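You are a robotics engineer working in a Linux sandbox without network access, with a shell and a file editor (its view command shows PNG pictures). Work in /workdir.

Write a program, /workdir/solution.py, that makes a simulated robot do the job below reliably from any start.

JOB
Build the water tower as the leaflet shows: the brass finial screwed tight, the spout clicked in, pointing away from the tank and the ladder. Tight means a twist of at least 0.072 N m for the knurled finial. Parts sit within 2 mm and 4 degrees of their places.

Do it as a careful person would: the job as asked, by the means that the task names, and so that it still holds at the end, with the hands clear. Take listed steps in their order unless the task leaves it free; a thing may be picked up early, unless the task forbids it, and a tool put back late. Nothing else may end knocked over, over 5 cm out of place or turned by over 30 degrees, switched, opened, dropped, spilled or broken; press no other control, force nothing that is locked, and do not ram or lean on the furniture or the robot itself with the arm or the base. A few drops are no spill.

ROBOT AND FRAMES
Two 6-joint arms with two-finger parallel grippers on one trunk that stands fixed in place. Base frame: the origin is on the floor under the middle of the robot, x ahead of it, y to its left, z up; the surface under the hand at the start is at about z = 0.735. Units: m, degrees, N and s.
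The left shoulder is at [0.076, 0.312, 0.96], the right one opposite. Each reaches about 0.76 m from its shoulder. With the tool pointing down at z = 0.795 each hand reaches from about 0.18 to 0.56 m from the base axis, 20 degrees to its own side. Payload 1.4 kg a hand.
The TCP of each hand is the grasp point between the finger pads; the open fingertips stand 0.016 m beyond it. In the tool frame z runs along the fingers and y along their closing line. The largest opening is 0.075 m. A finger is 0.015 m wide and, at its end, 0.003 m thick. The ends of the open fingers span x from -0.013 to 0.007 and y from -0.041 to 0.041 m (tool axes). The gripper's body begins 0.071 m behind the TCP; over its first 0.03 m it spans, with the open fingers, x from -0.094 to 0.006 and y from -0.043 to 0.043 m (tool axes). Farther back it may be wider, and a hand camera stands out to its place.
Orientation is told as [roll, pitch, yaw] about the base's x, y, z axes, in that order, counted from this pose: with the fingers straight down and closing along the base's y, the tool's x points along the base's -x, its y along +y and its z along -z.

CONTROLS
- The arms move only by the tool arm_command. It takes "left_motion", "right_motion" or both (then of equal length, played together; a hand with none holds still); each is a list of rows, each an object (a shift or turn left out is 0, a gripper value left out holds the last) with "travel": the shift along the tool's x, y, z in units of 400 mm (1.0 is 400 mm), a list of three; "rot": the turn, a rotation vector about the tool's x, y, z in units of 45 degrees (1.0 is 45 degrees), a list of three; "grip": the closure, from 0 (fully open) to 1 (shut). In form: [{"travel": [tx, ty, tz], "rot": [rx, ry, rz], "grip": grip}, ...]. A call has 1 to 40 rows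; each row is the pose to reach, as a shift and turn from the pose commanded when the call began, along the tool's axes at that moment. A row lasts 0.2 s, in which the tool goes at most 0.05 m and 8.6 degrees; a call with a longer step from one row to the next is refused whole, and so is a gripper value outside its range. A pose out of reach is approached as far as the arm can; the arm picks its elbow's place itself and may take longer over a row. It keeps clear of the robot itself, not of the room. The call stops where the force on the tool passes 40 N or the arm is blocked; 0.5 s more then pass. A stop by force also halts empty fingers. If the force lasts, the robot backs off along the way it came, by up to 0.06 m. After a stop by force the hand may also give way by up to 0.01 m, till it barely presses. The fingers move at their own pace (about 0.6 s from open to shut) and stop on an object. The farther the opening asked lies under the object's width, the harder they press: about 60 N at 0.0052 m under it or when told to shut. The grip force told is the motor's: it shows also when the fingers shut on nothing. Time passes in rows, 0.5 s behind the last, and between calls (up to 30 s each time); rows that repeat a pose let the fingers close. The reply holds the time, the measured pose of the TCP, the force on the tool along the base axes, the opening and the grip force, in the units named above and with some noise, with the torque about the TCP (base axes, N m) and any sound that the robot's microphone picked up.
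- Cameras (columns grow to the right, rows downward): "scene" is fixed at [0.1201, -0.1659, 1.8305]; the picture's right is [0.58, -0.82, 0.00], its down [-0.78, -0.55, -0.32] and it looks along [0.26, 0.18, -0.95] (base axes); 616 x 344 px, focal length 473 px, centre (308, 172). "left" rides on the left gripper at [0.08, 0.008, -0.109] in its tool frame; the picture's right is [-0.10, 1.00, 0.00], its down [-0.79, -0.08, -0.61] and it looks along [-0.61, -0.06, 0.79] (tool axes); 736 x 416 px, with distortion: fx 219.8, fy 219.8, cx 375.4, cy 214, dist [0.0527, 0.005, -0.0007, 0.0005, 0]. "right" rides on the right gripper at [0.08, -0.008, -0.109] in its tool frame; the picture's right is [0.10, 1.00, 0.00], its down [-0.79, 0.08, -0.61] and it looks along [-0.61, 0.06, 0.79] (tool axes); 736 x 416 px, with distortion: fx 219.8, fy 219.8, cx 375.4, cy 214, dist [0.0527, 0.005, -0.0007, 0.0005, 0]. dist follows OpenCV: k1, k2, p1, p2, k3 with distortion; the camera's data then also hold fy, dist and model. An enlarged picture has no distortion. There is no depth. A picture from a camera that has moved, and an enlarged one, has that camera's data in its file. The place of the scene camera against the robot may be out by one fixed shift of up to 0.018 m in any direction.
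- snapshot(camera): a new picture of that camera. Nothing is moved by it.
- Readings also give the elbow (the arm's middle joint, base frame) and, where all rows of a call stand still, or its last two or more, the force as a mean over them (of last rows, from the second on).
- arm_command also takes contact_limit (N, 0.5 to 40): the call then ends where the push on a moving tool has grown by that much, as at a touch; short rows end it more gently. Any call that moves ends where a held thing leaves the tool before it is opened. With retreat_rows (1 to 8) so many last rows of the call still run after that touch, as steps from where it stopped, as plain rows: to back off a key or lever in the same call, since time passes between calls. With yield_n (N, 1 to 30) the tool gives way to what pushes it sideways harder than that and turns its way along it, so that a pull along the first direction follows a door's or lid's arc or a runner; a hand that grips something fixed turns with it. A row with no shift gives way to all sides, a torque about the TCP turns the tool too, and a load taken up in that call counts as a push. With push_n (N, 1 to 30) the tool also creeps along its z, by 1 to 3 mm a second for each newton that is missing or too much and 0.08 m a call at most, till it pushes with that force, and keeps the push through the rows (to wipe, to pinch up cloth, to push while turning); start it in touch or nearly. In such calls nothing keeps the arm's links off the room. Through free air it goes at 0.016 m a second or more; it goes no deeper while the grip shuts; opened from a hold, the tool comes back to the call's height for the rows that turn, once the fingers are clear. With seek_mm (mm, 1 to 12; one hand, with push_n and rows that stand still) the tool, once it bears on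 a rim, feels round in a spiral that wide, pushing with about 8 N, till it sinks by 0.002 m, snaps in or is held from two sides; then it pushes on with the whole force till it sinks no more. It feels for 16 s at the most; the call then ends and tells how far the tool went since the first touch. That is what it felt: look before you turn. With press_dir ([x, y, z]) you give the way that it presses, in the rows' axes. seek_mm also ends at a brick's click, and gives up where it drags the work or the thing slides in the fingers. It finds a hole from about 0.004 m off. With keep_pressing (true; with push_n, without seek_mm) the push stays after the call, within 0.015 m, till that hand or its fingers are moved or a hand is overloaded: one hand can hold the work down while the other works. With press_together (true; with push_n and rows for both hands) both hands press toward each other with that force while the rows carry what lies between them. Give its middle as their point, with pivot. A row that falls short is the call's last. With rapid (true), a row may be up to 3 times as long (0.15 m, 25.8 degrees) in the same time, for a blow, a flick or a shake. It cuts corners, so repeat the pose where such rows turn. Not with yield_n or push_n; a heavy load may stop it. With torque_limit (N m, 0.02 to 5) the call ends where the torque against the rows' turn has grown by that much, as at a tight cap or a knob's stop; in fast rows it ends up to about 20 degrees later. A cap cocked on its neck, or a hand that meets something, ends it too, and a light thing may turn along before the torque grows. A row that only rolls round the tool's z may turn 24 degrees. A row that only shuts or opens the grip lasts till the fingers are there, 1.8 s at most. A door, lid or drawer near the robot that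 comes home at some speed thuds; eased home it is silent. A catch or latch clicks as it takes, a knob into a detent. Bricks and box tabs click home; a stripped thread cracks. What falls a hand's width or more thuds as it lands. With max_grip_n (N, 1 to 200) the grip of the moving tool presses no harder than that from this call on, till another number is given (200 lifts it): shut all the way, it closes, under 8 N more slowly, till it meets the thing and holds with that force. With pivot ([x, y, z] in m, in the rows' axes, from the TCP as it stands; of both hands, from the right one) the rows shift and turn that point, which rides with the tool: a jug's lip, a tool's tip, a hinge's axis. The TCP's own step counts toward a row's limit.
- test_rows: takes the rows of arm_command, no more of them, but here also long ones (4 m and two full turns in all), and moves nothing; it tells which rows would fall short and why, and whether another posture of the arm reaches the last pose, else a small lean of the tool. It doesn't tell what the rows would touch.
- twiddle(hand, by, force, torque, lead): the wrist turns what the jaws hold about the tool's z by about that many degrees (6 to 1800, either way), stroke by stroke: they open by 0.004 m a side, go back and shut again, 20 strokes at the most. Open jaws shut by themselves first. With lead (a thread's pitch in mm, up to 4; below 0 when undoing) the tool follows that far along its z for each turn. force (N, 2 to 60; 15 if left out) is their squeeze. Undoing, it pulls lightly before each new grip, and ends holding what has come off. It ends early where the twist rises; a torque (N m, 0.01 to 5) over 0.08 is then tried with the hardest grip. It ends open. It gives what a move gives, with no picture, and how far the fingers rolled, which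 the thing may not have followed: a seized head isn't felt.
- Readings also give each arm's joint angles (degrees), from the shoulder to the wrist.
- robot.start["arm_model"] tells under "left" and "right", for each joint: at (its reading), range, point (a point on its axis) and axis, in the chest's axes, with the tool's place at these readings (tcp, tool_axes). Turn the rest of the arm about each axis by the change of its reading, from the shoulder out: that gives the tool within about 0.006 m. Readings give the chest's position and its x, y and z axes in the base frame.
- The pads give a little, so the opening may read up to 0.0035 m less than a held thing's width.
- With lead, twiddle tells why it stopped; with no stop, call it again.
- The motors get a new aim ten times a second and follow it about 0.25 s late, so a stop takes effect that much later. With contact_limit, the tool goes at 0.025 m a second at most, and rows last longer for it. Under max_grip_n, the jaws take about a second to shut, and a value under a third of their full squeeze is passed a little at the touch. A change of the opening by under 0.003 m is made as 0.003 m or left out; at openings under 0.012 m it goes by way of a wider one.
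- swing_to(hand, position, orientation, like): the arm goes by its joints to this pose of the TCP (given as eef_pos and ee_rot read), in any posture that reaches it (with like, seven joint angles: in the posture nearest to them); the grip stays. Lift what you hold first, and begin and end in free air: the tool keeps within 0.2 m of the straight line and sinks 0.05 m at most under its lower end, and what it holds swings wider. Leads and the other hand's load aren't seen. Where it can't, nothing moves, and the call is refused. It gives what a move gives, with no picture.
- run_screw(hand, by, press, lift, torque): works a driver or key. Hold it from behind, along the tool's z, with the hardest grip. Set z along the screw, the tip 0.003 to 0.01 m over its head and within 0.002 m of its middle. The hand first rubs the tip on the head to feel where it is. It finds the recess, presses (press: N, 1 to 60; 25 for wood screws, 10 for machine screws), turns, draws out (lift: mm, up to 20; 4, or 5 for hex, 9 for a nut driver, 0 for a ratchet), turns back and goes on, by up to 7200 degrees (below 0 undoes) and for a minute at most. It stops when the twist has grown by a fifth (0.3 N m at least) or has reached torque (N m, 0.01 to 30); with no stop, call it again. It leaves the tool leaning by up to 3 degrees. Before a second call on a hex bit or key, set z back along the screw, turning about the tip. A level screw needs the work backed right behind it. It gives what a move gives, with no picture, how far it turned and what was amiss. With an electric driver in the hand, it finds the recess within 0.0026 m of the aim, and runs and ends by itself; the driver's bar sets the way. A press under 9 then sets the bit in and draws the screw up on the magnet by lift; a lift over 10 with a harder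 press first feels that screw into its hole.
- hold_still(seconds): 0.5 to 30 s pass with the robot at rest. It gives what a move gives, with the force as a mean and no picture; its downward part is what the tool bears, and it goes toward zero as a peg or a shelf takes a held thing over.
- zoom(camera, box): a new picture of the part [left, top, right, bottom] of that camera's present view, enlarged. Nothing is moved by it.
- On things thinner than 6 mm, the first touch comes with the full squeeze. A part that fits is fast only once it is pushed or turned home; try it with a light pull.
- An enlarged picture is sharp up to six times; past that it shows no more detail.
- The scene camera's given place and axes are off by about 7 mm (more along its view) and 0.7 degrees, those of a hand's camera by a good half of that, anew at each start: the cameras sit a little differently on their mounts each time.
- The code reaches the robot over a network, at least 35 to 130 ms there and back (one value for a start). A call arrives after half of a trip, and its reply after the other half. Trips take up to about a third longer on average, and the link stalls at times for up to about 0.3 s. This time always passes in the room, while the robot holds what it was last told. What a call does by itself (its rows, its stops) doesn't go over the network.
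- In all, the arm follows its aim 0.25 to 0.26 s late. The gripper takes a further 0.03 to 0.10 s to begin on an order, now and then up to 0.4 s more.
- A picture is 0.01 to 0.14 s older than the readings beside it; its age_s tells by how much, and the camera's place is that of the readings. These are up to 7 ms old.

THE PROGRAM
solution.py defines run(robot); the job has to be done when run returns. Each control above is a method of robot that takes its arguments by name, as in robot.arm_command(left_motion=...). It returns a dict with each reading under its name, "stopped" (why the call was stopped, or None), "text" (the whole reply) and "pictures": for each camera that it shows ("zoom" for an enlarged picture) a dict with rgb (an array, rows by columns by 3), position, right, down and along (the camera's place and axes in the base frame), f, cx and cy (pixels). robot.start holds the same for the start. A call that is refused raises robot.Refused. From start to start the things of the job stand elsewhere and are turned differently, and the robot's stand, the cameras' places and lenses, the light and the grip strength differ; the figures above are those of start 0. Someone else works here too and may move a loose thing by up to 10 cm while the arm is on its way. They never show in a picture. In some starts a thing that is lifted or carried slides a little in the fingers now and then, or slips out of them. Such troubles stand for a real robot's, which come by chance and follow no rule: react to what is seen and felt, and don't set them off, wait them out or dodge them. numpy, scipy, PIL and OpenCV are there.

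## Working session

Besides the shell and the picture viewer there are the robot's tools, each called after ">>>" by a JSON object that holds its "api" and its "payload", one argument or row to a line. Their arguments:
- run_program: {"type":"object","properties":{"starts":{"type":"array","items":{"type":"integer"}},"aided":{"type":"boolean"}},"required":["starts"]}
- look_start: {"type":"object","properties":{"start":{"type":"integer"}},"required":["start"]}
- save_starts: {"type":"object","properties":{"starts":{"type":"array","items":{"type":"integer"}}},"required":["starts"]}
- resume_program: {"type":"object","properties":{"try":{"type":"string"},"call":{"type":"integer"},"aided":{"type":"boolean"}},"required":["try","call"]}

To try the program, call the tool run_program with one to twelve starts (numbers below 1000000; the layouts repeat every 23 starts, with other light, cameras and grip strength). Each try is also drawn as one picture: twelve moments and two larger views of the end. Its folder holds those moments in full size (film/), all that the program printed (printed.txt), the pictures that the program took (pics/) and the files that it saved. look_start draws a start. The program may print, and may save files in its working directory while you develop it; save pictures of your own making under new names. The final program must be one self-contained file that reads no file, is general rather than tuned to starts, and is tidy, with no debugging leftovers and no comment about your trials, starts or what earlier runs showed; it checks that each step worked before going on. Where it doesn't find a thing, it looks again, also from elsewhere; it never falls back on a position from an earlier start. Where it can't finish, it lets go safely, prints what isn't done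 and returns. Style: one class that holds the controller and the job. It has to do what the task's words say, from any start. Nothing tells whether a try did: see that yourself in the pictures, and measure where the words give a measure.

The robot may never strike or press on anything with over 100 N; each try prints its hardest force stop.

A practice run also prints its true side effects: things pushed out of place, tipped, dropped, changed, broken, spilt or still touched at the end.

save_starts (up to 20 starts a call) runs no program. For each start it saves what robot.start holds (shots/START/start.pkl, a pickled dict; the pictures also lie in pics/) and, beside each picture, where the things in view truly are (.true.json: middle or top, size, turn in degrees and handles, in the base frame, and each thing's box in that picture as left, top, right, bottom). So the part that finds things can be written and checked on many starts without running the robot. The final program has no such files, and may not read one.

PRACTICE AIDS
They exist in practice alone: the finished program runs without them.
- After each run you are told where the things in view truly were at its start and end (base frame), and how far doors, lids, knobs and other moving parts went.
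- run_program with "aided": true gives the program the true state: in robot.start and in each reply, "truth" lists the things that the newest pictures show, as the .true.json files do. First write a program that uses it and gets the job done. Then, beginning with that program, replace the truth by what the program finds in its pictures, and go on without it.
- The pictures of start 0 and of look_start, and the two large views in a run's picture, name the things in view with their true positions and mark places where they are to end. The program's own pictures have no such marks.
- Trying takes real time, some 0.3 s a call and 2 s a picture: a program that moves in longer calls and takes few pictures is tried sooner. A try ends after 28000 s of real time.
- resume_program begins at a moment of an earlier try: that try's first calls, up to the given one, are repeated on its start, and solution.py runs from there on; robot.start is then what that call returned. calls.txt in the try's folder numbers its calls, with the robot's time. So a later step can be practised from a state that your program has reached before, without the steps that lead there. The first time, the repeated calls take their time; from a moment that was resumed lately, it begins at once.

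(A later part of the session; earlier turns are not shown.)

```bash
cd /workdir && cat src/h1_motion.py src/h2_look.py
```

```text
# ---------------------------------------------------------------- the builder

BOARD_HEIGHT = 0.744
WIDEST = 75 * MM
SQUEEZE = 40.0
STROKE = 140
TWIST = 0.12
# How far a held part is looked for, first near, then farther, and in how many tries: across the camera's line of sight,
# along the closing line and along the line of sight (mm), about the closing line and about a round limb (degrees).
SLIDES = [((0.3, 0.35, 0, 0, 2), 1), ((3, 0.35, 0, 0, 8), 4), ((3, 0.35, 3, 6, 8), 8)]
GAZE = unit(np.array([-0.36, 0.0, 0.93]))
# Where a hand looks to calibrate itself: point toward its own side (mm), turn from the arm's plane, tilt (degrees).
SIGHTINGS = [((-20, 60), 0, 15), ((0, 30), -45, 25), ((0, 110), 45, 10), ((0, 0), 15, 40), ((-40, 90), 20, 0),
             ((0, 70), -20, 35), ((-30, 20), -30, 10), ((20, 80), 30, 25)]
# Where to look for parts: hand, point, turn and tilt.
VANTAGES = [("right", (-90, -200), -15, 0), ("left", (-40, 260), 45, 0), ("right", (-40, -140), 15, 0),
            ("left", (20, 320), -45, 0), ("right", (70, -200), -15, 0), ("left", (-40, 260), -15, 0),
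            ("right", (-40, -80), -45, 0), ("right", (-90, -380), -45, 20), ("left", (20, 260), 45, 0),
            ("left", (-90, 200), 45, 20), ("right", (-40, -320), 45, 0), ("left", (-40, 380), 45, 0),
            ("right", (-40, -260), -45, 0), ("left", (20, 140), -15, 0)]


class TowerBuilder:
    """Holds the controller of both arms and the steps of the job. All poses are in the board's frame."""

    def __init__(self, robot):
        self.robot = robot
        self.troubles = (RuntimeError, ValueError, cv2.error, robot.Refused)
        self.clicked, self.alarmed = False, False
        self.berth, self.poorest = 145 * MM, 0.45
        self.base = BOARD_FRAME
        self.rng = np.random.default_rng(0)
        start = robot.start
        views = {name: lens(picture) for name, picture in start["pictures"].items()}
        self.stand = shift(*-locate_board(views.values(), BOARD_HEIGHT))
        self.hands = {name: SimpleNamespace(
            name=name, links=chain(start["arm_model"][name], start["chest position"]), flaws=FLAW_MEAN.copy(),
            doubt=np.diag(FLAW_SIGMA ** 2), sightings=[], drift=np.eye(4), optics=views[name], tint=None, grip=0.0,
            part=None, hold=None, span=0.0, parked=False, sure=False) for name in ("right", "left")}
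        self.take_readings(start)
        for hand in self.hands.values():
            hand.aim = hand.read
            hand.mount = inv(hand.read) @ hand.optics.eye
        self.parts = [self.new_part("shaft", None, (0, 0, 8), (ROD_TOP, 14))]
        self.parts += [self.new_part("leg", home, (*seat, 8), (14,)) for home, seat in zip(LEG_HOLDERS, LEG_SEATS)]
        self.parts += [self.new_part("deck", None, (0, 0, 70), (ROD_TOP, 76)),
                       self.new_part("tank", None, (0, 0, 79), (ROD_TOP,)),
                       self.new_part("roof", None, (0, 0, 129), (ROD_TOP,)),
                       self.new_part("finial", None, (0, 0, 149), (ROD_TOP,)),
                       self.new_part("ladder", LADDER_HOLDER, (0, -59, 8), (14,)),
                       self.new_part("spout", None, (0, 43, 73), (79,))]

    @staticmethod
    def new_part(name, home, seat, mouths):
        """A part with its seat in the tower and the heights at which its foot meets a hole or the rod (mm)."""
        return SimpleNamespace(kind=KINDS[name], pose=None if home is None else shift(home[0] * MM, home[1] * MM),
                               seat=shift(*np.multiply(seat, MM)), mouths=np.multiply(mouths, MM), fitted=False,
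                               last_pose=None, moves=0)

    # ------------------------------------------------------------ readings and motion

    def take_readings(self, reply):
        self.clicked |= bool(re.search(r"heard.*(snap|click)", reply["text"]))
        for name, hand in self.hands.items():
            turn = Rotation.from_euler("xyz", reply[name + "_ee_rot"], degrees=True).as_matrix()
            hand.read = pose(turn @ DOWN, reply[name + "_eef_pos"])
            hand.q = backward(hand.links, hand.read[None])[0]
            if np.isnan(hand.q).any():
                hand.q = np.array(reply[name + "_joint angles"])[JOINTS] * DEG
            hand.width = reply[name + "_gripper_width"]

    def tools(self, hand, q):
        return hand.drift @ true_tools(hand.links, hand.flaws, self.stand, q)

    def tool(self, hand):
        return self.tools(hand, hand.q)[0]

    def joints(self, hand, tools):
        return joint_readings(hand.links, hand.flaws, self.stand, inv(hand.drift) @ np.reshape(tools, (-1, 4, 4)))

    def held_pose(self, hand):
        return self.tool(hand) @ hand.hold

    def aimed(self, hand):
        """The pose that the hand is being told to hold."""
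        q = backward(hand.links, hand.aim[None])
        return self.tools(hand, hand.q if np.isnan(q).any() else q)[0]

    def play(self, hand, aims, **options):
        """Commands the hand through poses given as the robot reads them."""
        hand.parked, aims = False, list(aims)
        while aims:
            steps = [gap(np.eye(4), inv(hand.aim) @ aim) for aim in aims[:40]]
            steps = list(itertools.takewhile(lambda step: np.linalg.norm(step[3:]) < 160 * DEG, steps))
            rows = [{"travel": list(s[:3] / 0.4), "rot": list(s[3:] / (45 * DEG)), "grip": hand.grip} for s in steps]
            reply = self.robot.arm_command(**{hand.name + "_motion": rows}, **options)
            self.take_readings(reply)
            hand.aim, aims = aims[len(rows) - 1], aims[len(rows):]
            if reply["stopped"] or "out of reach" in reply["text"]:
                hand.aim = hand.read
                if "torque_limit" in options and "torque grew" in (reply["stopped"] or ""):
                    break
                self.berth += 20 * MM * ("other arm" in reply["text"])
                raise RuntimeError(f"the {hand.name} hand was stopped: {reply['stopped'] or 'out of reach'}")
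        return reply

    def glide(self, hand, targets, step=8 * MM, **options):
        """Moves the tool in straight lines through the targets."""
        tools = [self.aimed(hand)]
        for target in targets:
            tools += between(tools[-1], target, step)
        q = self.joints(hand, tools[1:])
        if joint_room(hand.links, q).min() < 0:
            raise RuntimeError(f"the {hand.name} hand cannot reach that far")
        return self.play(hand, forward(hand.links, q)[0], **options)

    def set_jaws(self, hand, opening, squeeze=SQUEEZE):
        hand.grip = float(np.clip(1 - opening / WIDEST, 0, 1))
        self.play(hand, [hand.aim] * (1 if opening else 4), max_grip_n=squeeze)

    def other(self, hand):
        return self.hands["left" if hand.name == "right" else "right"]

    def holder(self, part):
        return next((hand for hand in self.hands.values() if hand.part is part), None)

    def loose_things(self, without=None):
        return [p for p in self.parts if p.pose is not None and p is not without and not self.holder(p)]

    def arm_space(self, hand, q):
        """Planes of the solids that the hand and its forearm take up in this posture."""
        joints = carry(mount_pose(hand.links, hand.flaws, self.stand), forward(hand.links, q)[1][0])
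        forearm = hull(np.vstack([joints[k] / MM + 55 * STAR for k in (2, 3)]), drawn=False)
        return [moved(HAND_SPACE, self.tools(hand, q)[0]).planes, forearm.planes]

    def skeleton(self, hand, q):
        """Points along the middle of the arm and the hand in these postures."""
        joints = carry(mount_pose(hand.links, hand.flaws, self.stand), forward(hand.links, q)[1])
        ends = (self.tools(hand, q) @ np.array([[-0.045, 0, -0.07, 1], [0, 0, 0, 1]]).T).transpose(0, 2, 1)[..., :3]
        knots = np.concatenate([joints[:, 1:5], ends], axis=1)
        return np.linspace(knots[:, :-1], knots[:, 1:], 8).reshape(-1, 3)

    def obstacles(self, hand, without=None):
        """Points on everything small, and the planes of the large solids."""
        points = [carry(self.base, BASE_SKIN), FITTINGS_SKIN]
        points += [carry(p.pose, p.kind.skin) for p in self.loose_things(without)]
        walls = [BOARD.pieces[0].planes, TABLE, LEAFLET.pieces[0].planes,
                 moved(PEDESTAL, self.stand).planes] + [solid.planes for solid in CLUTTER]
        if hand is not None:
            other = self.other(hand)
            walls += self.arm_space(other, other.q)
            points += [carry(self.held_pose(other), other.part.kind.skin)] if other.part else []
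        return np.vstack(points), walls

    def clearances(self, hand, solid, q, obstacles):
        """The room round the hand and the forearm in each of these postures, one at a time."""
        points, walls = obstacles
        tools = self.tools(hand, q)
        joints = carry(mount_pose(hand.links, hand.flaws, self.stand), forward(hand.links, q)[1])
        balls = np.stack([joints[:, 4], joints[:, 3], 0.75 * joints[:, 3] + 0.25 * joints[:, 2]], 1)
        room = np.minimum(wall_clearance(solid, tools, walls),
                          np.min([depth_outside(w, balls).min(1) for w in walls], axis=0) - LINK_RADIUS)
        for tool, centres, least in zip(tools, balls, room):
            high = points[points[:, 2] > centres[:, 2].min() - LINK_RADIUS - 20 * MM]
            links = np.linalg.norm(high[:, None] - centres, axis=2).min(initial=1.0) - LINK_RADIUS
            yield min(least, links, point_clearance(solid, tool, points))

    @staticmethod
    def loaded(hand):
        return hand_solid(hand.width, [moved(hand.part.kind.box, hand.hold)] if hand.part else [])

    def way_out(self, hand, solid, q, obstacles):
        """A posture a short straight move from this one where the hand has more room, or the posture itself."""
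        tool, here = self.tools(hand, q)[0], next(self.clearances(hand, solid, q[None], obstacles))
        back = unit(np.cross(EZ, tool[:3, 1]))
        best, most = q, here + 2 * MM
        for slope in np.arange(-20, 111, 26) * DEG if here < 18 * MM else ():
            steps = np.outer((8, 16, 24, 32), np.cos(slope) * back + np.sin(slope) * EZ) * MM
            way = self.joints(hand, [shift(*step) @ tool for step in steps])
            if joint_room(hand.links, way).min() > 1:
                rooms = list(self.clearances(hand, solid, way, obstacles))
                if min(rooms) > here - 1 * MM and rooms[-1] > most:
                    best, most = way[-1], rooms[-1]
        return best

    def route(self, hand, end, margin=18 * MM):
        """Joint angles along a way to 'end' that keeps the margin except close to its ends, and the room on the way."""
        solid, obstacles = self.loaded(hand), self.obstacles(hand)
        ends = np.array([self.way_out(hand, solid, q, obstacles) for q in (hand.q, end)])
        first, last = (min(room, margin) - 1 * MM for room in self.clearances(hand, solid, ends, obstacles))
        ways = [ends]
        for count, aside, back in ((1, 0.04, 0), (2, 0.04, 0), (2, 0.04, 0), (1, 0.09, 0.12), (2, 0.06, 0.12)) * 80:
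            shares = np.sort(self.rng.uniform(-0.2, 1.2, count)).clip(0, 1)[:, None]
            tools = self.tools(hand, ends[0] + shares * (ends[1] - ends[0]))
            tools[:, :3, 3] += np.c_[self.rng.normal(0, aside, (count, 2)), self.rng.uniform(0, 0.18 - back, count)]
            tools[:, :3, 3] -= tools[:, :3, 2] * self.rng.uniform(0, back, (count, 1))
            vias = np.clip(self.joints(hand, tools), hand.links.limits[:, 0] + 0.06, hand.links.limits[:, 1] - 0.06)
            if joint_room(hand.links, vias).min() > 1:
                ways.append(np.vstack([ends[0], vias, ends[1]]))
        ways.sort(key=lambda way: np.linalg.norm(np.diff(way, axis=0) * JOINT_LEVERS, axis=1).sum())
        for way in ways:
            q, along = resample(way, 9 * MM)
            need = np.minimum(margin, np.minimum(first + 0.2 * along, last + 0.2 * (along[-1] - along)))
            order = self.rng.permutation(len(q))
            rooms = self.clearances(hand, solid, q[order], obstacles)
            if all(room >= least for room, least in zip(rooms, need[order])):
                q = resample(np.vstack([hand.q, way, end]), 1 * MM)[0]
                rooms = list(self.clearances(hand, solid, q[::8], obstacles))
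                return q, minimum_filter1d(np.repeat(rooms, 8)[:len(q)], 50)
        return None

    def travel(self, hand, way):
        """Moves the arm along a route, slowly where there is little room."""
        if way is None:
            raise RuntimeError(f"no free way for the {hand.name} hand")
        q, rooms = way
        aims, hand.drift, hand.sure = forward(hand.links, q)[0], np.eye(4), False
        steps = np.linalg.norm(gaps(aims[:-1], aims[1:]).reshape(-1, 2, 3), axis=2) / (34 * MM, 6.5 * DEG)
        clock = np.r_[0, np.cumsum(steps.max(1) / np.clip(rooms[1:] / (20 * MM), 0.5, 1) ** 2)]
        ticks = np.r_[0.3, 0.9, np.arange(1.8, clock[-1] - 1.1, 0.9), clock[-1] - np.array([1.1, 0.5, 0.15, 0, 0])]
        self.play(hand, aims[np.searchsorted(clock, np.sort(ticks.clip(0, clock[-1])))])
        hand.aim = nudge(hand.aim, 0.3 * gap(hand.aim, hand.read))

    def park(self, hand):
        if not hand.parked:
            side = 1 if hand.name == "left" else -1
            rest = shift(0.25, side * 0.47, 1.0) @ leaning(side * 40, 15)
            end = backward(hand.links, rest[None])[0]
            self.travel(hand, self.route(hand, end) or self.route(hand, end, 7 * MM))
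            hand.parked = True

    def ready_jaws(self, hand, opening):
        """Sets the empty jaws for the next task, at rest if they might touch something here."""
        obstacles = self.obstacles(hand)
        if any(next(self.clearances(hand, hand_solid(width), hand.q[None], obstacles)) < 4 * MM
               for width in np.linspace(hand.width, opening, 7)[1:]):
            self.park(hand)
        self.set_jaws(hand, opening)

    def go(self, hand, tool):
        self.park(self.other(hand))
        end = self.joints(hand, hand.drift @ tool)
        if joint_room(hand.links, end)[0] < 0:
            raise RuntimeError(f"the {hand.name} hand cannot reach that far")
        self.travel(hand, self.route(hand, end[0]) or self.route(hand, end[0], 9 * MM))

    @staticmethod
    def gazing(hand, point, azimuth, tilt, distance):
        """The tool pose whose camera looks at the point from this far, past the fingers."""
        return shift(*point) @ leaning(azimuth, tilt) @ shift(*(-hand.mount[:3, 3] - GAZE * distance))

    def face(self, hand, point, turn, tilt, distance, height):
        """Brings the hand's camera to look at a point from about the wanted side; tells whether it could."""
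        self.park(self.other(hand))
        azimuth = heading(point - carry(self.stand, hand.links.points[0])) + turn
        options = sorted(itertools.product(range(-90, 91, 15), range(-20, 50, 10), (1, 1.15, 1.3, 1.5)),
                         key=lambda o: abs(o[0]) + 2 * abs(o[1]) + 150 * (o[2] - 1))
        q = self.joints(hand, [self.gazing(hand, point, azimuth + a, tilt + t, distance * d) for a, t, d in options])
        q = q[(joint_room(hand.links, q) > 5) & (self.tools(hand, np.nan_to_num(q))[:, 2, 3] > height)]
        rooms = self.clearances(hand, self.loaded(hand), q, self.obstacles(hand)) if len(q) else ()
        for end in itertools.islice((end for end, room in zip(q, rooms) if room > 15 * MM), 0, 12, 4):
            way = self.route(hand, end) or self.route(hand, end, 9 * MM)
            if way:
                self.travel(hand, way)
                return True
        return False

    def posts(self, worker, frames):
        """Postures from which the other hand's camera sees the held part's foot at these poses, the best first."""
        hand, part = self.other(worker), worker.part
        tools = [frame @ inv(worker.hold) for frame in frames]
        middle = np.mean([frame[:3, 3] for frame in frames], axis=0)
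        options = np.array(list(itertools.product(range(-150, 160, 10), range(10, 70, 10), (0.26, 0.3, 0.34, 0.38))))
        posts = np.array([self.gazing(hand, middle, *option) for option in options])
        q = self.joints(hand, posts)
        usable = joint_room(hand.links, q) > 5
        options, q, eyes = options[usable], q[usable], (posts[usable] @ hand.mount)[:, :3, 3]
        foot = part.kind.skin[part.kind.skin[:, 2] < 14 * MM][::3]
        standing = [(BASE, BOARD_FRAME, 0.0)] + [(p.kind.body, p.pose, 2 * MM) for p in self.loose_things()]
        own_sight = unit(frames[0][:3, 3] - (tools[0] @ worker.mount)[:3, 3])
        cost = 3 * (unit(frames[0][:3, 3] - eyes) @ own_sight) ** 2
        cost += 0.01 * np.abs(options[:, 1] - 35) + 5 * options[:, 2]
        for frame, tool in zip(frames, tools):
            things = standing + self.hand_things(tool, worker.width, 1 * MM)
            cost += [3 / len(frames) * hidden(carry(frame, foot), eye, things).mean() for eye in eyes]
        work = self.joints(worker, tools + [backed_off(tools[-1], HOVER), shift(z=20 * MM) @ tools[0]])
        work = np.vstack([work[~np.isnan(work).any(1)], worker.q])
        points, walls = self.obstacles(hand)
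        walls += [planes for posture in work for planes in self.arm_space(worker, posture)]
        q, solid, tools = q[np.argsort(cost)], hand_solid(opening_for(worker.span)), self.tools(worker, work)
        bones = KDTree(self.skeleton(worker, work))
        for end, room in zip(q, self.clearances(hand, hand_solid(WIDEST), q, (points, walls))):
            if (min(room, wall_clearance(solid, tools, self.arm_space(hand, end)).min()) > 15 * MM
                    and bones.query(self.skeleton(hand, end[None]))[0].min() > self.berth):
                yield end
    # ------------------------------------------------------------ looking

    def picture(self, hand, points=None):
        """A picture from the hand's camera: all of its view, or enlarged round these points."""
        if points is None:
            return lens(self.robot.snapshot(camera=hand.name)["pictures"][hand.name])
        optics = hand.optics
        pixels = project(optics, carry(inv(self.tool(hand) @ hand.mount), points)).clip(0, optics.size)
        half = optics.size / 2 * np.clip(((np.ptp(pixels, axis=0) + 16) / optics.size).max(), 1 / 5, 0.8)
        centre = np.clip((pixels.min(0) + pixels.max(0)) / 2, half, optics.size - half)
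        box = [float(edge) for edge in np.r_[centre - half, centre + half]]
        return lens(self.robot.zoom(camera=hand.name, box=box)["pictures"]["zoom"])

    @staticmethod
    def hand_things(tool, width, margin):
        return [(FINGERS[s], tool @ shift(y=s * width / 2), margin) for s in (-1, 1)] + [(PALM, tool, 4 * MM)]

    def blockers(self, without=(), margin=1 * MM):
        """What may hide things from a camera, apart from the base and the parts named."""
        things = [(LEAFLET, BOARD_FRAME, 2 * MM)]
        poses = {id(part): part.pose for part in self.parts}
        for hand in self.hands.values():
            things += self.hand_things(self.tool(hand), hand.width, margin)
            poses.update({id(hand.part): self.held_pose(hand)} if hand.part else {})
        for part in without:
            poses[id(part)] = None
        return things + [(part.kind.body, poses[id(part)], margin if part.fitted or self.holder(part) else 3 * MM)
                         for part in self.parts if poses[id(part)] is not None]

    def fit_mount(self, hand):
        """Measures where the camera sits on the hand by the open fingers."""
        fingers = [(FINGERS[s], shift(y=s * hand.width / 2)) for s in (-1, 1)]
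        close = self.picture(hand, carry(self.tool(hand), [(0, s * 0.055, z) for s in (-1, 1) for z in (0.03, -0.02)]))
        views = [(view, hand.mount) for view in (self.picture(hand), close)]
        found = fit(views, fingers, hand.mount[:3, 3], spread(4, 0.3))
        if found.share > 0.6:
            hand.mount = inv(found.motion) @ hand.mount
        return found.share > 0.6

    def landmarks(self, bodies, parts):
        """These fixed shapes and fitted parts as things to fit, and what may hide them."""
        return [(body, BOARD_FRAME) for body in bodies] + [(p.kind.body, p.pose) for p in parts], self.blockers(parts)

    def look(self, hand, focus=None, wide=True):
        """Takes pictures and corrects the hand's pose by the tower, the holders and the board in them."""
        views = ([self.picture(hand)] if wide else []) + ([] if focus is None else [self.picture(hand, focus)])
        eye = self.tool(hand) @ hand.mount
        rates = flaw_rates(hand.links, hand.flaws, self.stand, hand.q, hand.mount)[1][0]
        cov = rates @ hand.doubt @ rates.T + spread(0.8, 0.15)
        marks, blockers = self.landmarks((BASE, FITTINGS, BOARD), [part for part in self.parts if part.fitted])
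        if self.alarmed:
            marks, blockers = marks[1:3], self.blockers() + [(BASE, self.base, 0.0)]
        found = fit([(view, eye) for view in views], marks, eye[:3, 3], cov, blockers, tries=20)
        if found.share > 0.6 and found.count > 30:
            seen = inv(found.motion) @ eye
            if wide:
                hand.sightings.append((hand.q, seen, np.linalg.inv(found.info + np.linalg.inv(spread(40, 8)))))
                hand.flaws, hand.doubt = calibrate(hand.links, hand.flaws, self.stand, hand.mount, hand.sightings)
            hand.drift, hand.sure = np.eye(4), True
            hand.drift = seen @ inv(self.tool(hand) @ hand.mount)
        eye = self.tool(hand) @ hand.mount
        if wide and hand.tint is None:
            hand.tint = board_tint(views[0], eye)
        return [(view, eye) for view in views]

    def register(self, hand, focus, at_tower):
        """Takes a close picture and places the hand by the tower or the holders in it.

        Gives the picture with its camera's pose, and the doubt left about the hand, as a step about the tool.
        """
        view, eye, centre = self.picture(hand, focus), self.tool(hand) @ hand.mount, self.tool(hand)[:3, 3]
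        built = [part for part in self.parts if part.fitted and at_tower]
        marks, blockers = self.landmarks([BASE if at_tower else FITTINGS], built)
        about = lever(centre - focus.mean(0))
        cov = about @ spread(0.9, (0.25, 0.25, 0.45)) @ about.T
        found = fit([(view, eye)], marks, centre, cov, blockers)
        if at_tower and found.share < self.poorest and found.count > 60 and not self.alarmed:
            self.alarmed = True
            raise RuntimeError("the tower does not look as it should")
        if found.share < 0.55 or found.count < 25:
            return (view, eye), cov
        hand.drift, hand.sure = inv(found.motion) @ hand.drift, True
        return (view, self.tool(hand) @ hand.mount), found.cov

    def refit(self, part, views, cov, guess=None):
        """Corrects a resting part's pose from these pictures, and tells whether it is there."""
        guess = part.pose if guess is None else guess
        found = fit_part(views, part.kind, guess, cov, self.blockers([part]) + FIXTURES)
        if found.share > 0.55 and found.count > 20:
            part.pose = least_spun(part.kind, found.pose, guess)
        return found.share > 0.55 and found.count > 20

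    @staticmethod
    def take_best(part, fits):
        best = max((found for found in fits if found.count > 40), key=lambda found: found.score, default=None)
        if best and best.share > 0.65:
            part.pose = settled(part.kind, best.pose)

    def identify(self, hand, part, view, eye):
        """Looks closer at the seat, if the part was last there, and at each patch of its colour in the picture."""
        known, seat = self.blockers([part], 3 * MM) + [(BASE, BOARD_FRAME, 2 * MM)], self.seat_of(part)
        if part.last_pose is not None and np.linalg.norm((part.last_pose - seat)[:2, 3]) < 8 * MM:
            guesses = [seat] + [shift(*seat[:2, 3], z) @ pose(part.last_pose[:3, :3]) for z in part.mouths if z < 0.15]
            close = self.picture(hand, self.around(part, seat))
            self.take_best(part, [fit_part([(close, eye)], part.kind, frame, spread(1.5, (2, 2, 4)),
                                           self.blockers([part]) + FIXTURES) for frame in guesses])
        known += [(FITTINGS, BOARD_FRAME, 2 * MM)]
        size, anywhere = np.linalg.norm(np.ptp(part.kind.body.corners, axis=0)), part.moves > 0
        for spot, _ in sorted(colour_spots(view, eye, hand.tint, part.kind, known, anywhere), key=lambda s: s[1])[:3]:
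            if part.pose is None:
                close = self.picture(hand, spot + 0.8 * size * STAR)
                frames = likely_poses(close, eye, hand.tint, part.kind, spot, known, anywhere)
                # A part that has fallen may lean on something.
                for doubt, tries in [(spread((3, 3, 1), (1.5, 1.5, 6)), 3)] + [(spread(3, 7), 8)] * anywhere:
                    fits = [fit_part([(close, eye)], part.kind, f, doubt, known, tries)
                            for f in frames if part.pose is None]
                    self.take_best(part, [found for found in fits if np.linalg.norm(found.step[:3]) < 15 * MM
                                          and plausible(part.kind, found.pose)])

    def search(self, parts, scatter):
        """Looks from one place after another, each strayed from by this many millimetres, until the parts are found."""
        vantages = VANTAGES
        for near in [part.last_pose[:2, 3] / MM for part in parts if part.last_pose is not None][:1]:
            vantages = sorted([("left" if near[1] > 0 else "right", near, turn, 10) for turn in (-25, 35)] + VANTAGES,
                              key=lambda vantage: np.linalg.norm(vantage[1] - near))
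        for name, point, turn, tilt in vantages:
            hand, missing = self.hands[name], [part for part in parts if part.pose is None]
            stray = self.rng.normal(0, scatter, 3)
            if missing and self.face(hand, np.r_[point + stray[:2], 0] * MM, turn + stray[2] / 2, tilt, 0.28, 0.13):
                (view, eye), = self.look(hand)
                for part in sorted(missing, key=lambda p: -len(p.kind.skin)):
                    self.identify(hand, part, view, eye)

    def survey(self):
        """Calibrates each camera and arm against the board, then finds the loose parts."""
        for hand in self.hands.values():
            self.set_jaws(hand, WIDEST)
        for hand in self.hands.values():
            side, mounted = (1 if hand.name == "left" else -1), False
            for point, turn, tilt in SIGHTINGS:
                if len(hand.sightings) > 3 and mounted and hand.tint is not None:
                    break
                if self.face(hand, np.array([point[0], side * point[1], 0]) * MM, side * turn, tilt, 0.33, 0.215):
                    mounted = mounted or self.fit_mount(hand)
                    self.look(hand, BASE.corners[:8])
            if len(hand.sightings) < 3 or hand.tint is None:
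                raise RuntimeError(f"the {hand.name} camera does not find the board")
        self.search(self.parts, 0)
```

```bash
cd /workdir && cat src/00_head.py src/e_models.py drv.py debug.py dev.py
```

```text
"""Builds the water tower kit with two arms, steering every step by fitting part models to camera pictures."""

import itertools
import re
from types import SimpleNamespace

import cv2
import numpy as np
from scipy.linalg import block_diag
from scipy.ndimage import minimum_filter1d
from scipy.spatial import ConvexHull, KDTree
from scipy.spatial.transform import Rotation
# ---------------------------------------------------------------- the gripper and the kit
# The board's frame has its origin under the tower's rod, on the board's top. A part's frame is at its foot.

def finger(side):
    """One finger with its pad in the plane y = 0; only its outline as the hand camera sees it is drawn."""
    def section(z, thickness):
        rear, pad = -7.4 - 0.805 * (15.7 - z), 0.029 * (15.7 - z)
        return np.array([(6.2, pad, z), (rear, pad, z), (6.2, thickness, z), (rear, pad + 1.5, z)]) * (1, side, 1)
    tip, knee, root = section(15.7, 2.7), section(-11.2, 7.55), section(-50, 23.9)
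    lines = [(tip[2], knee[2]), (knee[2], root[2]), (tip[0], tip[2]), (tip[0], tip[1]),
             (tip[1], (knee[1] + root[1]) / 2)]
    facing = np.array([0.6, 0, -0.8])
    plate = [(x, side * y, z) for x in (-90, 6.2) for y in (2, 24) for z in (-72, -62)]
    pieces = [hull(np.vstack(pair), drawn=False) for pair in ((tip, knee), (knee, root), (root, plate))]
    return shape(pieces, [(a * MM, b * MM, facing, facing, True) for a, b in lines])


def holder(x, y, wx, wy):
    return block((x - wx / 2 - 4.75, x + wx / 2 + 4.75), (y - wy / 2 - 4.75, y + wy / 2 + 4.75), (0, 6),
                 [(x, y, wx + 1.7, wy + 1.7, 0)])


FINGERS = {side: finger(side) for side in (-1, 1)}
PALM = shape([block((-94, 6), 100, (-118, -68)), block((-84, -5), 80, (-260, -118))], spacing=50)
BOARD_FRAME = np.eye(4)
LEG_SEATS = [(21, 23), (21, -23), (-21, 23), (-21, -23)]
LEG_HOLDERS = [(25, 155 + 45 * k) for k in range(4)]
LADDER_HOLDER, SHAFT_HOLDER, SPOUT_HOLDER = (-55, 300), (-55, 150), (-55, 215)
HOLDERS = [(centre, "leg") for centre in LEG_HOLDERS] + [(LADDER_HOLDER, "ladder"), (SPOUT_HOLDER, "spout")]
ROD_TOP, THREAD_START = 155.7, 153.7
ROD = shape(turned([(1.95, 8), (1.95, ROD_TOP - 1), (1.15, ROD_TOP)], 16))
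BASE = shape([block(96, 150, (0, 14), [(x, y, 13.5, 13.5, 8) for x, y in LEG_SEATS]
                    + [(0, 0, 18.5, 18.5, 8), (0, -59, 16.5, 8.5, 8)])] + ROD.pieces)
FITTINGS = shape([block(sorted((s * 48.6, s * 56.6)), 90, (0, 5)) for s in (-1, 1)]
                 + [block(48, sorted((s * 75.6, s * 83.6)), (0, 5)) for s in (-1, 1)]
                 + [holder(x, y, 13, 13) for x, y in LEG_HOLDERS]
                 + [holder(*LADDER_HOLDER, 16, 8), holder(*SHAFT_HOLDER, 18, 18), holder(*SPOUT_HOLDER, 12, 12)])
FIXTURES = [(BASE, BOARD_FRAME, 0.2 * MM), (FITTINGS, BOARD_FRAME, 0.2 * MM)]
BOARD = shape([block((-165, 355), 760, (-9, 0))], spacing=8)
TABLE = np.array([[0, 0, 1, 9 * MM]])
LEAFLET = shape([hull([(x, y, z) for y in (-211, 211) for x, z in ((154, 0), (350, 0), (350, 266), (344, 266))])],
                spacing=8)


def plug(wx, wy, top, bore=None):
    """A box on a slightly narrower nose, with a square bore down its middle if one is given."""
    return [block(wx - 2, wy - 2, (0, 1)), block(wx, wy, (1, top), [(0, 0, bore, bore, 0)] if bore else ())]


SHAPES = {
    "shaft": shape(plug(18, 18, 62, 5.4)),
    "leg": shape(plug(13, 13, 12) + [block(8.4, 8.4, (12, 62))] + turned([(1.9, 62), (1.9, 65.7), (0.8, 68)], 12)),
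    "deck": shape([block(58, 106, (0, 9), [(x, y, 5, 5, 0) for x, y in LEG_SEATS]
                         + [(0, 0, 5.4, 5.4, 0), (0, 43, 12.5, 12.5, 3)])]
                  + [block(sorted((s * 10, s * 29)), (-53, -50.5), (9, 14)) for s in (-1, 1)]),
    "tank": shape(turned([(27, 0), (27, 50)]), ring(2.7, 50)),
    "roof": shape(turned([(29.5, 0), (29.5, 8), (4, 20)]), ring(2.7, 20)),
    "finial": shape(turned([(7, 0), (7.45, 1), (7.45, 10), (7, 11), (2.9, 13.1), (4.5, 16), (4.5, 17.7), (1.95, 20.2),
                            (0.45, 25.1)], 20), spacing=0.6),
    # Only the top rung is drawn: a row of like edges could be matched one rung off.
    "ladder": shape(plug(16, 8, 12) + [block(sorted((s * 5.4, s * 7)), 3, (12, 92)) for s in (-1, 1)]
                    + [block(10.8, 1.6, (z - 0.5, z + 0.5), drawn=z == 91) for z in range(15, 92, 4)]),
    "spout": shape(plug(12, 12, 24) + tube((0, 0, 24), (0, 0, 47), [1.95])
                   + tube((0, 4, 18.6), (0, 32, 28.9), [3.1, 2.2])
                   + tube((0, 31.1, 30.1), (0, 34.1, 22.1), [2.3]), spacing=0.7),
}
import sys; sys.path.insert(0,'/workdir')
from debug import *
def run(robot): drive(robot)
from dev import *
import dev, traceback
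from offline import desc, true_pose
LOG=[]
class Tap:
    "records the robot's calls"
    def __init__(s,robot): s.r=robot; s.start=robot.start; s.Refused=robot.Refused; s.n=0; s.last=robot.start; s.pics=0
    def __getattr__(s,name):
        def call(**kw):
            r=getattr(s.r,name)(**kw); s.n+=1
            if name in('snapshot','zoom'): s.pics+=1
            else: s.last=r
            if r.get('truth'): s.truth=r['truth']
            for l in r['text'].split('\n'):
                if any(w in l.lower() for w in('sound','click','thud','crack','hear','out of reach')): print('   SOUND',s.n,l[:200])
            return r
        return call
_fit=dev.fit
CUR=SimpleNamespace(b=None,k=0,f=None)
def say(*a):
    CUR.f.write(f'[{CUR.b.robot.n}] '+' '.join(str(x) for x in a)+'\n'); CUR.f.flush()
def tapfit(views,things,centre,cov,blockers=(),*a,**kw):
    f=_fit(views,things,centre,cov,blockers,*a,**kw)
    if CUR.b is not None:
        who=[fr.name for fr in traceback.extract_stack()[:-1] if fr.name!='fit_part' and not fr.name.startswith('<')][-1]
        say('  fit',who,f'{f.share:.2f}/{f.count}',(f.step/U6).round(1),'sd',(np.sqrt(np.diag(f.cov))/U6).round(1))
        if who not in('look','identify') or (who=='look')==(f.share<0.65):
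          for v,e in views:
            im=draw(v,e,[(b,f.motion@p) for b,p in things],blockers)
            cv2.putText(im,f'{f.share:.2f}',(3,34),0,0.5,(0,255,255),1)
            CUR.k+=1; cv2.imwrite(f'fits/{CUR.b.robot.n:04d}_{CUR.k:03d}_{who}.jpg',im,[1,88])
    return f
dev.fit=tapfit
def ps(T): return f"({T[0,3]*1000:.1f},{T[1,3]*1000:.1f},{T[2,3]*1000:.1f};t{angle(T[:3,2],EZ):.1f},y{heading(T[:3,0]):.1f})"
class Dbg(TowerBuilder):
    def __init__(s,robot):
        os.makedirs('fits',exist_ok=True); os.makedirs('states',exist_ok=True); CUR.f=open('log.txt','w')
        if 'arm_model' in robot.start and robot.start['clock']==0:
            super().__init__(Tap(robot))
        else:
            s.__dict__.update(min((pickle.load(open(f,'rb')) for f in glob.glob('/workdir/resume/*.pkl')),key=lambda d:sum(np.linalg.norm(h.read[:3,3]-robot.start[n+'_eef_pos']) for n,h in d['hands'].items()))); s.robot=Tap(robot); s.robot.n=s.calls
            for p in s.parts:
                p.kind=KINDS[p.kind]
            s.__dict__.setdefault('clicked',False); s.troubles=(RuntimeError,ValueError,cv2.error,robot.Refused); s.berth=max(s.__dict__.get('berth',0),0.145); s.setbacks=0; s.story=[]
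            for k,v in dict(alarmed=False,poorest=0.45,base=np.eye(4)).items(): s.__dict__.setdefault(k,v)
            for p in s.parts: p.__dict__.setdefault('moves',0)
            for p in s.parts: p.__dict__.setdefault('last_pose',None)
            for h in s.hands.values(): h.__dict__.setdefault('sure',True)
        CUR.b=s
    def take_readings(s,reply):
        super().take_readings(reply)
        for n,h in s.hands.items(): h.force=np.array(reply[n+'_wrist_force']); h.torque=np.array(reply[n+'_wrist_torque'])
    def save(s,tag):
        d={k:v for k,v in s.__dict__.items() if k not in('robot','troubles')}; d['calls']=s.robot.n
        for p in s.parts: p.kind=p.kind.name
        pickle.dump(d,open(f'states/{s.robot.n:04d}_{tag}.pkl','wb'))
        for p in s.parts: p.kind=KINDS[p.kind]
    def play(s,hand,aims,**kw):
        who=[fr.name for fr in traceback.extract_stack()[:-1] if fr.name not in('glide','play') and not fr.name.startswith('<')][-1]
        try: return super().play(hand,aims,**kw)
        finally:
            LOG.append((hand.name,backward(hand.links,hand.aim[None])[0],hand.q,hand.force,hand.torque))
            say(who,hand.name[0],f'n{len(aims)} lag',(gap(hand.aim,hand.read)/U6).round(1),'F',hand.force,f'w{hand.width*1000:.1f}',('part '+ps(s.held_pose(hand))) if hand.part else 'tcp '+str((s.tool(hand)[:3,3]/MM).round(1)))
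    def plan(s,part,relays=False):
        t=time.time(); r=super().plan(part,relays)
        if r is None: say('PLAN none',part.kind.name)
        elif not relays: say('PLAN',part.kind.name,r[0].name,'put' if r[0].part else 'take',desc(r[2]),ps(r[1].pose),f'w{r[3]*1000:.0f} {time.time()-t:.1f}s')
        return r
    def report(s,tag):
        print(tag,'calls',s.robot.n,'pics',s.robot.pics,'clock',s.robot.last['clock'],'O',(-s.stand[:3,3]).round(3))
        print(' '.join(f'{p.kind.name}'+('*' if p.fitted else '')+('?' if p.pose is None else ps(p.pose)) for p in s.parts))
    def advance(s,part):
        s.save(part.kind.name); s.moves=getattr(s,'moves',0)+1
        try: super().advance(part)
        except s.troubles as e:
            say('SETBACK',part.kind.name,e,[f.name for f in traceback.extract_tb(e.__traceback__)][1:]); print(f'[{s.robot.n}]',part.kind.name,end=' ')
            s.setbacks=getattr(s,'setbacks',0)+1
            if s.setbacks>LIMIT[0]: raise KeyError('too many setbacks: '+str(e))
            raise
    def slide_in(s,*a,**k): s.tries=getattr(s,'tries',0)+1; return super().slide_in(*a,**k)
    def install(s,part):
        s.tries=s.moves=0; n=s.robot.n
        try: super().install(part)
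        finally: s.__dict__.setdefault('story',[]).append(f'{part.kind.name}:{s.moves}m/{s.tries}t@{s.robot.n}')
    def jiggle(s,hand):
        r=super().jiggle(hand); say('JIGGLE',r); return r
    def move_base(s,frame): say('BASE',ps(frame)); super().move_base(frame)
    def shove(s,a,b,*k): say('SHOVE',(a/MM).round(1),(b/MM).round(1)); return super().shove(a,b,*k)
    def dislodge(s,part): say('DISLODGE',ps(part.pose)); super().dislodge(part)
    def stroke(s,hand,tools,squeeze):
        r=super().stroke(hand,tools,squeeze); say('STROKE',f'z{s.named("finial").pose[2,3]/MM:.2f}',len(tools),squeeze,r); return r
LIMIT=[5]
def drive(robot,cls=None,upto=11):
    b=(cls or Dbg)(robot)
    try:
        if not hasattr(b,'calls'): b.survey()
        b.assemble()
        b.save('built')
        b.clear_hands()
    except Exception: traceback.print_exc(limit=-3,file=sys.stdout)
    b.save('end'); print(*getattr(b,'story',[])); b.report('end')
import glob, pickle, sys, os, time, json
from build import source
import linecache
_S=source(); linecache.cache['<all>']=(len(_S),None,_S.splitlines(True),'<all>'); exec(compile(_S,'<all>','exec'),globals())
from mont import mont
np.set_printoptions(precision=3,suppress=True,linewidth=170)
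def draw(view,eye,things,blockers=(),scale=1,col=(0,255,0),im=None,crop=None,gamma=0.75):
    if im is None:
        im=(255*(np.clip(view.image[...,::-1],0,255)/255)**gamma).astype(np.uint8)
        im=cv2.resize(im,None,fx=scale,fy=scale,interpolation=cv2.INTER_CUBIC)
    e=outline(view,eye,things,blockers,limit=1500,spacing=5/scale)
    for u in e.pixels:
        c=(u+0.5)*scale-0.5
        if scale>1: cv2.circle(im,(int(round(c[0]*16)),int(round(c[1]*16))),12,col,-1,cv2.LINE_AA,4)
        else: im[int(round(c[1])),int(round(c[0]))]=col
    if crop is not None and len(e.pixels):
        lo=np.maximum((e.pixels.min(0)-crop)*scale,0).astype(int); hi=((e.pixels.max(0)+crop)*scale).astype(int)
        im=im[lo[1]:hi[1],lo[0]:hi[0]]
    return im
def fitcam(views,eye,things,cov,blockers=(),**kw):
    f=fit([(v,eye) for v in views],things,eye[:3,3],cov,blockers,**kw)
    return inv(f.motion)@eye,f
def ortho(view,eye,frame,xr,yr,res,grid=10,gamma=0.7):
    "rectified picture of plane z=0 of frame; mm"
    xs=np.arange(xr[0],xr[1],res);ys=np.arange(yr[0],yr[1],res)
    X,Y=np.meshgrid(xs,ys); P=np.stack([X,Y,0*X],-1)*MM
    im=sample(view.image,project(view,carry(inv(eye)@frame,P)))
    im=(255*(np.clip(im[...,::-1],0,255)/255)**gamma).astype(np.uint8).copy()
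    o=im.copy()
    for g in range(int(np.ceil(xr[0]/grid))*grid,int(xr[1]),grid):
        c=int(round((g-xr[0])/res)); cv2.line(o,(c,0),(c,len(ys)),(255,255,255),1); cv2.putText(im,str(g),(c+1,10),0,0.33,(0,0,255),1)
    for g in range(int(np.ceil(yr[0]/grid))*grid,int(yr[1]),grid):
        c=int(round((g-yr[0])/res)); cv2.line(o,(0,c),(len(xs),c),(255,255,255),1); cv2.putText(im,str(g),(1,c-1),0,0.33,(0,0,255),1)
    return cv2.addWeighted(im,0.72,o,0.28,0)
from scipy.spatial import cKDTree
def bundle(build,par,free,views,eyes,covs=None,iters=5,blockers=None,verbose=True,share=None):
    """build(par)->things. views: list of lists of pictures sharing an eye. Fits params and the eyes."""
    par=dict(par); eyes=[e.copy() for e in eyes]; eyes0=[e.copy() for e in eyes]
    for it in range(iters):
        TH=build(par); ALT=[build({**par,k:par[k]+0.05}) for k in free]
        n=len(free); N=n+6*len(eyes); H=np.eye(N)*1e-6; g=np.zeros(N); H[:n,:n]+=np.eye(n)*0.5; ss=[]
        for j,(vs,eye) in enumerate(zip(views,eyes)):
            bl=blockers(j,eye) if blockers else ()
            for v in vs:
                th,alt=(TH[v.key],[a[v.key] for a in ALT]) if isinstance(TH,dict) else (TH,ALT)
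                e=outline(v,eye,th,bl,limit=900,spacing=2)
                if len(e.points)<5: continue
                w,s=edge_candidates(v,e,8)
                wd=max(0.8,3*0.6**it)
                lk=s*np.exp(-0.5*(w/wd)**2); k=lk.argmax(1); r=w[np.arange(len(k)),k]; wt=lk.max(1)
                Jm=np.zeros((len(r),N)); Jm[:,n+6*j:n+6*j+6]=-edge_rates(v,eye,e,eye[:3,3])[:,:6]
                P0=np.vstack([carry(f,b.points) for b,f in th]); idx=cKDTree(P0).query(e.points)[1]
                for a,t2 in enumerate(alt):
                    P1=np.vstack([carry(f,b.points) for b,f in t2])
                    if len(P1)==len(P0): Q=P1[idx]
                    else:
                        T0=np.vstack([b.tangents@f[:3,:3].T for b,f in th])[idx]; T1=np.vstack([b.tangents@f[:3,:3].T for b,f in t2])
                        i2=cKDTree(np.c_[P1,np.abs(T1)*0.005]).query(np.c_[e.points,np.abs(T0)*0.005])[1]; Q=P1[i2]
                        d=Q-e.points; Q=Q-T0*(d*T0).sum(1)[:,None]
                    Jm[:,a]=((project(v,carry(inv(eye),Q))-e.pixels)*e.normals).sum(1)/0.05
                H+=Jm.T@(Jm*wt[:,None]); g+=Jm.T@(wt*r); ss.append((round(float((wt>0.25).mean()),2),round(float(np.sqrt((wt*r*r).sum()/wt.sum())),2)))
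            c=spread(8,3) if covs is None else covs[j]
            sl=slice(n+6*j,n+6*j+6); K=np.linalg.inv(c); H[sl,sl]+=K; g[sl]+=K@gap(eye,eyes0[j])
        d=np.linalg.solve(H,g); C=np.linalg.inv(H)
        for a,k in enumerate(free): par[k]+=d[a]
        eyes=[nudge(e,d[n+6*j:n+6*j+6]) for j,e in enumerate(eyes)]
    if verbose:
        print(' '.join(f'{k}={par[k]:.2f}({np.sqrt(C[a,a]):.2f})' for a,k in enumerate(free))); print(ss)
    return par,eyes
U6=np.array([MM,MM,MM,DEG,DEG,DEG])
NAMES={'boarded pipe shaft':'shaft','timber leg':'leg','plank deck':'deck','stave tank':'tank','conical roof':'roof','ladder':'ladder','knurled finial':'finial','filler spout':'spout'}
def truth_of(i):
    t={}
    for c in ('scene','left','right'):
        for th in json.load(open(f'/workdir/shots/{i}/pics/000_{c}.true.json'))['things']:
            if th['name'] in NAMES: t[(NAMES[th['name']],tuple(th['centre']))]=th
    lad=[c for (n,c) in t if n=='ladder'][0]
    O=np.array([lad[0]+0.055,lad[1]-0.3,0.744])
    return O,[(n,np.array(c)-O,th['yaw'],th['tilt']) for (n,c),th in t.items()]
```

```bash
cd /workdir && awk '$2>1150' runs/038_start50/calls.txt | head -120 | tr '\n' ';'; echo; ls runs/038_start50/pics | grep png | sort -n | awk -F_ '$1>700 && $1<900' | tr '\n' ' '; cat mont.py
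```

```text
652 1152.1 s arm_command;653 1152.1 s zoom;654 1153.0 s arm_command;655 1155.0 s arm_command;656 1156.0 s arm_command;657 1157.0 s arm_command;658 1157.9 s arm_command;659 1158.0 s zoom;660 1158.8 s arm_command;661 1159.6 s arm_command;662 1161.6 s arm_command;663 1162.6 s arm_command;664 1163.6 s arm_command;665 1164.4 s arm_command;666 1166.1 s arm_command;667 1167.4 s arm_command;668 1172.2 s arm_command;669 1172.2 s snapshot;670 1172.3 s zoom;671 1174.1 s arm_command;672 1175.9 s arm_command;673 1177.3 s arm_command;674 1177.4 s zoom;675 1178.6 s arm_command;676 1179.4 s arm_command;677 1180.1 s arm_command;678 1180.9 s arm_command;679 1182.9 s arm_command;680 1184.2 s arm_command;681 1184.6 s zoom;682 1186.5 s arm_command;683 1194.6 s arm_command;684 1194.7 s snapshot;685 1194.7 s zoom;686 1203.2 s arm_command;687 1203.2 s snapshot;688 1203.6 s zoom;689 1205.6 s arm_command;690 1206.6 s arm_command;691 1206.7 s zoom;692 1207.5 s zoom;693 1209.1 s arm_command;694 1209.9 s arm_command;695 1215.8 s arm_command;696 1217.0 s arm_command;697 1217.1 s zoom;698 1217.9 s zoom;699 1219.4 s arm_command;700 1220.1 s arm_command;701 1220.9 s arm_command;702 1221.7 s arm_command;703 1221.7 s zoom;704 1222.6 s zoom;705 1224.2 s arm_command;706 1225.0 s arm_command;707 1225.9 s arm_command;708 1226.7 s arm_command;709 1232.9 s arm_command;710 1234.0 s arm_command;711 1234.1 s zoom;712 1234.9 s zoom;713 1236.4 s arm_command;714 1237.2 s arm_command;715 1238.0 s arm_command;716 1238.7 s arm_command;717 1238.8 s zoom;718 1239.7 s zoom;719 1241.1 s arm_command;720 1241.9 s arm_command;721 1248.7 s arm_command;722 1249.8 s arm_command;723 1249.9 s zoom;724 1250.7 s zoom;725 1252.2 s arm_command;726 1253.0 s arm_command;727 1253.7 s arm_command;728 1254.5 s arm_command;729 1254.6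 s zoom;730 1255.3 s zoom;731 1256.6 s arm_command;732 1263.0 s arm_command;733 1264.2 s arm_command;734 1264.2 s zoom;735 1264.9 s zoom;736 1266.3 s arm_command;737 1267.1 s arm_command;738 1267.1 s zoom;739 1267.9 s zoom;740 1269.2 s arm_command;741 1270.0 s arm_command;742 1270.8 s arm_command;743 1271.6 s arm_command;744 1277.7 s arm_command;745 1279.0 s arm_command;746 1279.1 s zoom;747 1279.8 s zoom;748 1281.1 s arm_command;749 1281.9 s arm_command;750 1282.7 s arm_command;751 1283.5 s arm_command;752 1289.5 s arm_command;753 1290.7 s arm_command;754 1290.7 s zoom;755 1291.5 s zoom;756 1292.8 s arm_command;757 1292.9 s zoom;758 1293.6 s zoom;759 1295.0 s arm_command;760 1295.7 s arm_command;761 1296.5 s arm_command;762 1297.3 s arm_command;763 1303.8 s arm_command;764 1305.0 s arm_command;765 1305.1 s zoom;766 1305.8 s zoom;767 1307.1 s arm_command;768 1307.9 s arm_command;769 1308.7 s arm_command;770 1309.5 s arm_command;771 1315.5 s arm_command;
701_zoom.png 709_zoom.png 715_zoom.png 725_right.png 726_zoom.png 730_zoom.png 737_zoom.png 741_right.png 742_zoom.png 744_left.png 745_zoom.png 748_zoom.png 749_zoom.png 754_zoom.png 755_zoom.png 760_zoom.png 761_zoom.png 768_zoom.png 769_zoom.png 774_zoom.png 775_zoom.png 780_zoom.png 781_zoom.png 786_zoom.png 787_zoom.png 792_zoom.png 793_zoom.png 796_zoom.png 797_zoom.png 804_zoom.png 805_zoom.png 812_zoom.png 813_zoom.png 815_zoom.png 816_zoom.png 823_zoom.png 824_zoom.png 831_zoom.png 832_zoom.png 837_zoom.png 838_zoom.png 845_zoom.png 846_zoom.png 851_zoom.png 852_zoom.png 855_zoom.png 856_zoom.png 858_zoom.png 859_zoom.png 866_zoom.png 867_zoom.png 870_zoom.png 871_zoom.png 880_right.png 881_zoom.png 883_left.png 887_zoom.png 888_zoom.png 891_zoom.png 892_zoom.png 899_zoom.png import cv2, glob, numpy as np, sys
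def mont(fs,cols=2,out='/workdir/view/a.png',scale=1.0,gamma=1.0):
    ims=[cv2.imread(f) if isinstance(f,str) else f for f in fs]
    if scale!=1: ims=[cv2.resize(i,None,fx=scale,fy=scale,interpolation=cv2.INTER_AREA if scale<1 else cv2.INTER_CUBIC) for i in ims]
    H=max(i.shape[0] for i in ims);W=max(i.shape[1] for i in ims)
    ims=[cv2.copyMakeBorder(i,0,H-i.shape[0],0,W-i.shape[1],0) for i in ims]
    for i,f in zip(ims,fs):
        if isinstance(f,str): cv2.putText(i,f.split('/')[-1][:-4],(3,14),0,0.5,(0,255,255),1)
    while len(ims)%cols: ims.append(ims[0]*0)
    im=np.vstack([np.hstack(ims[k:k+cols]) for k in range(0,len(ims),cols)])
    if gamma!=1: im=(255*(im/255.)**gamma).astype(np.uint8)
    cv2.imwrite(out,im)
if __name__=='__main__':
    a=sys.argv[1:]; kw={}
    while a and '=' in a[0]:
        k,v=a.pop(0).split('='); kw[k]=v if k=='out' else eval(v)
    mont(a,**kw)
```

```bash
cd /workdir && P=runs/038_start50/pics && python3 mont.py cols=2 $P/760_zoom.png $P/761_zoom.png $P/774_zoom.png $P/775_zoom.png $P/792_zoom.png $P/793_zoom.png && cp drv.py solution.py && sed -i 's/^LIMIT=\[5\]/LIMIT=[3]/' debug.py
```

```text
(no output)
```

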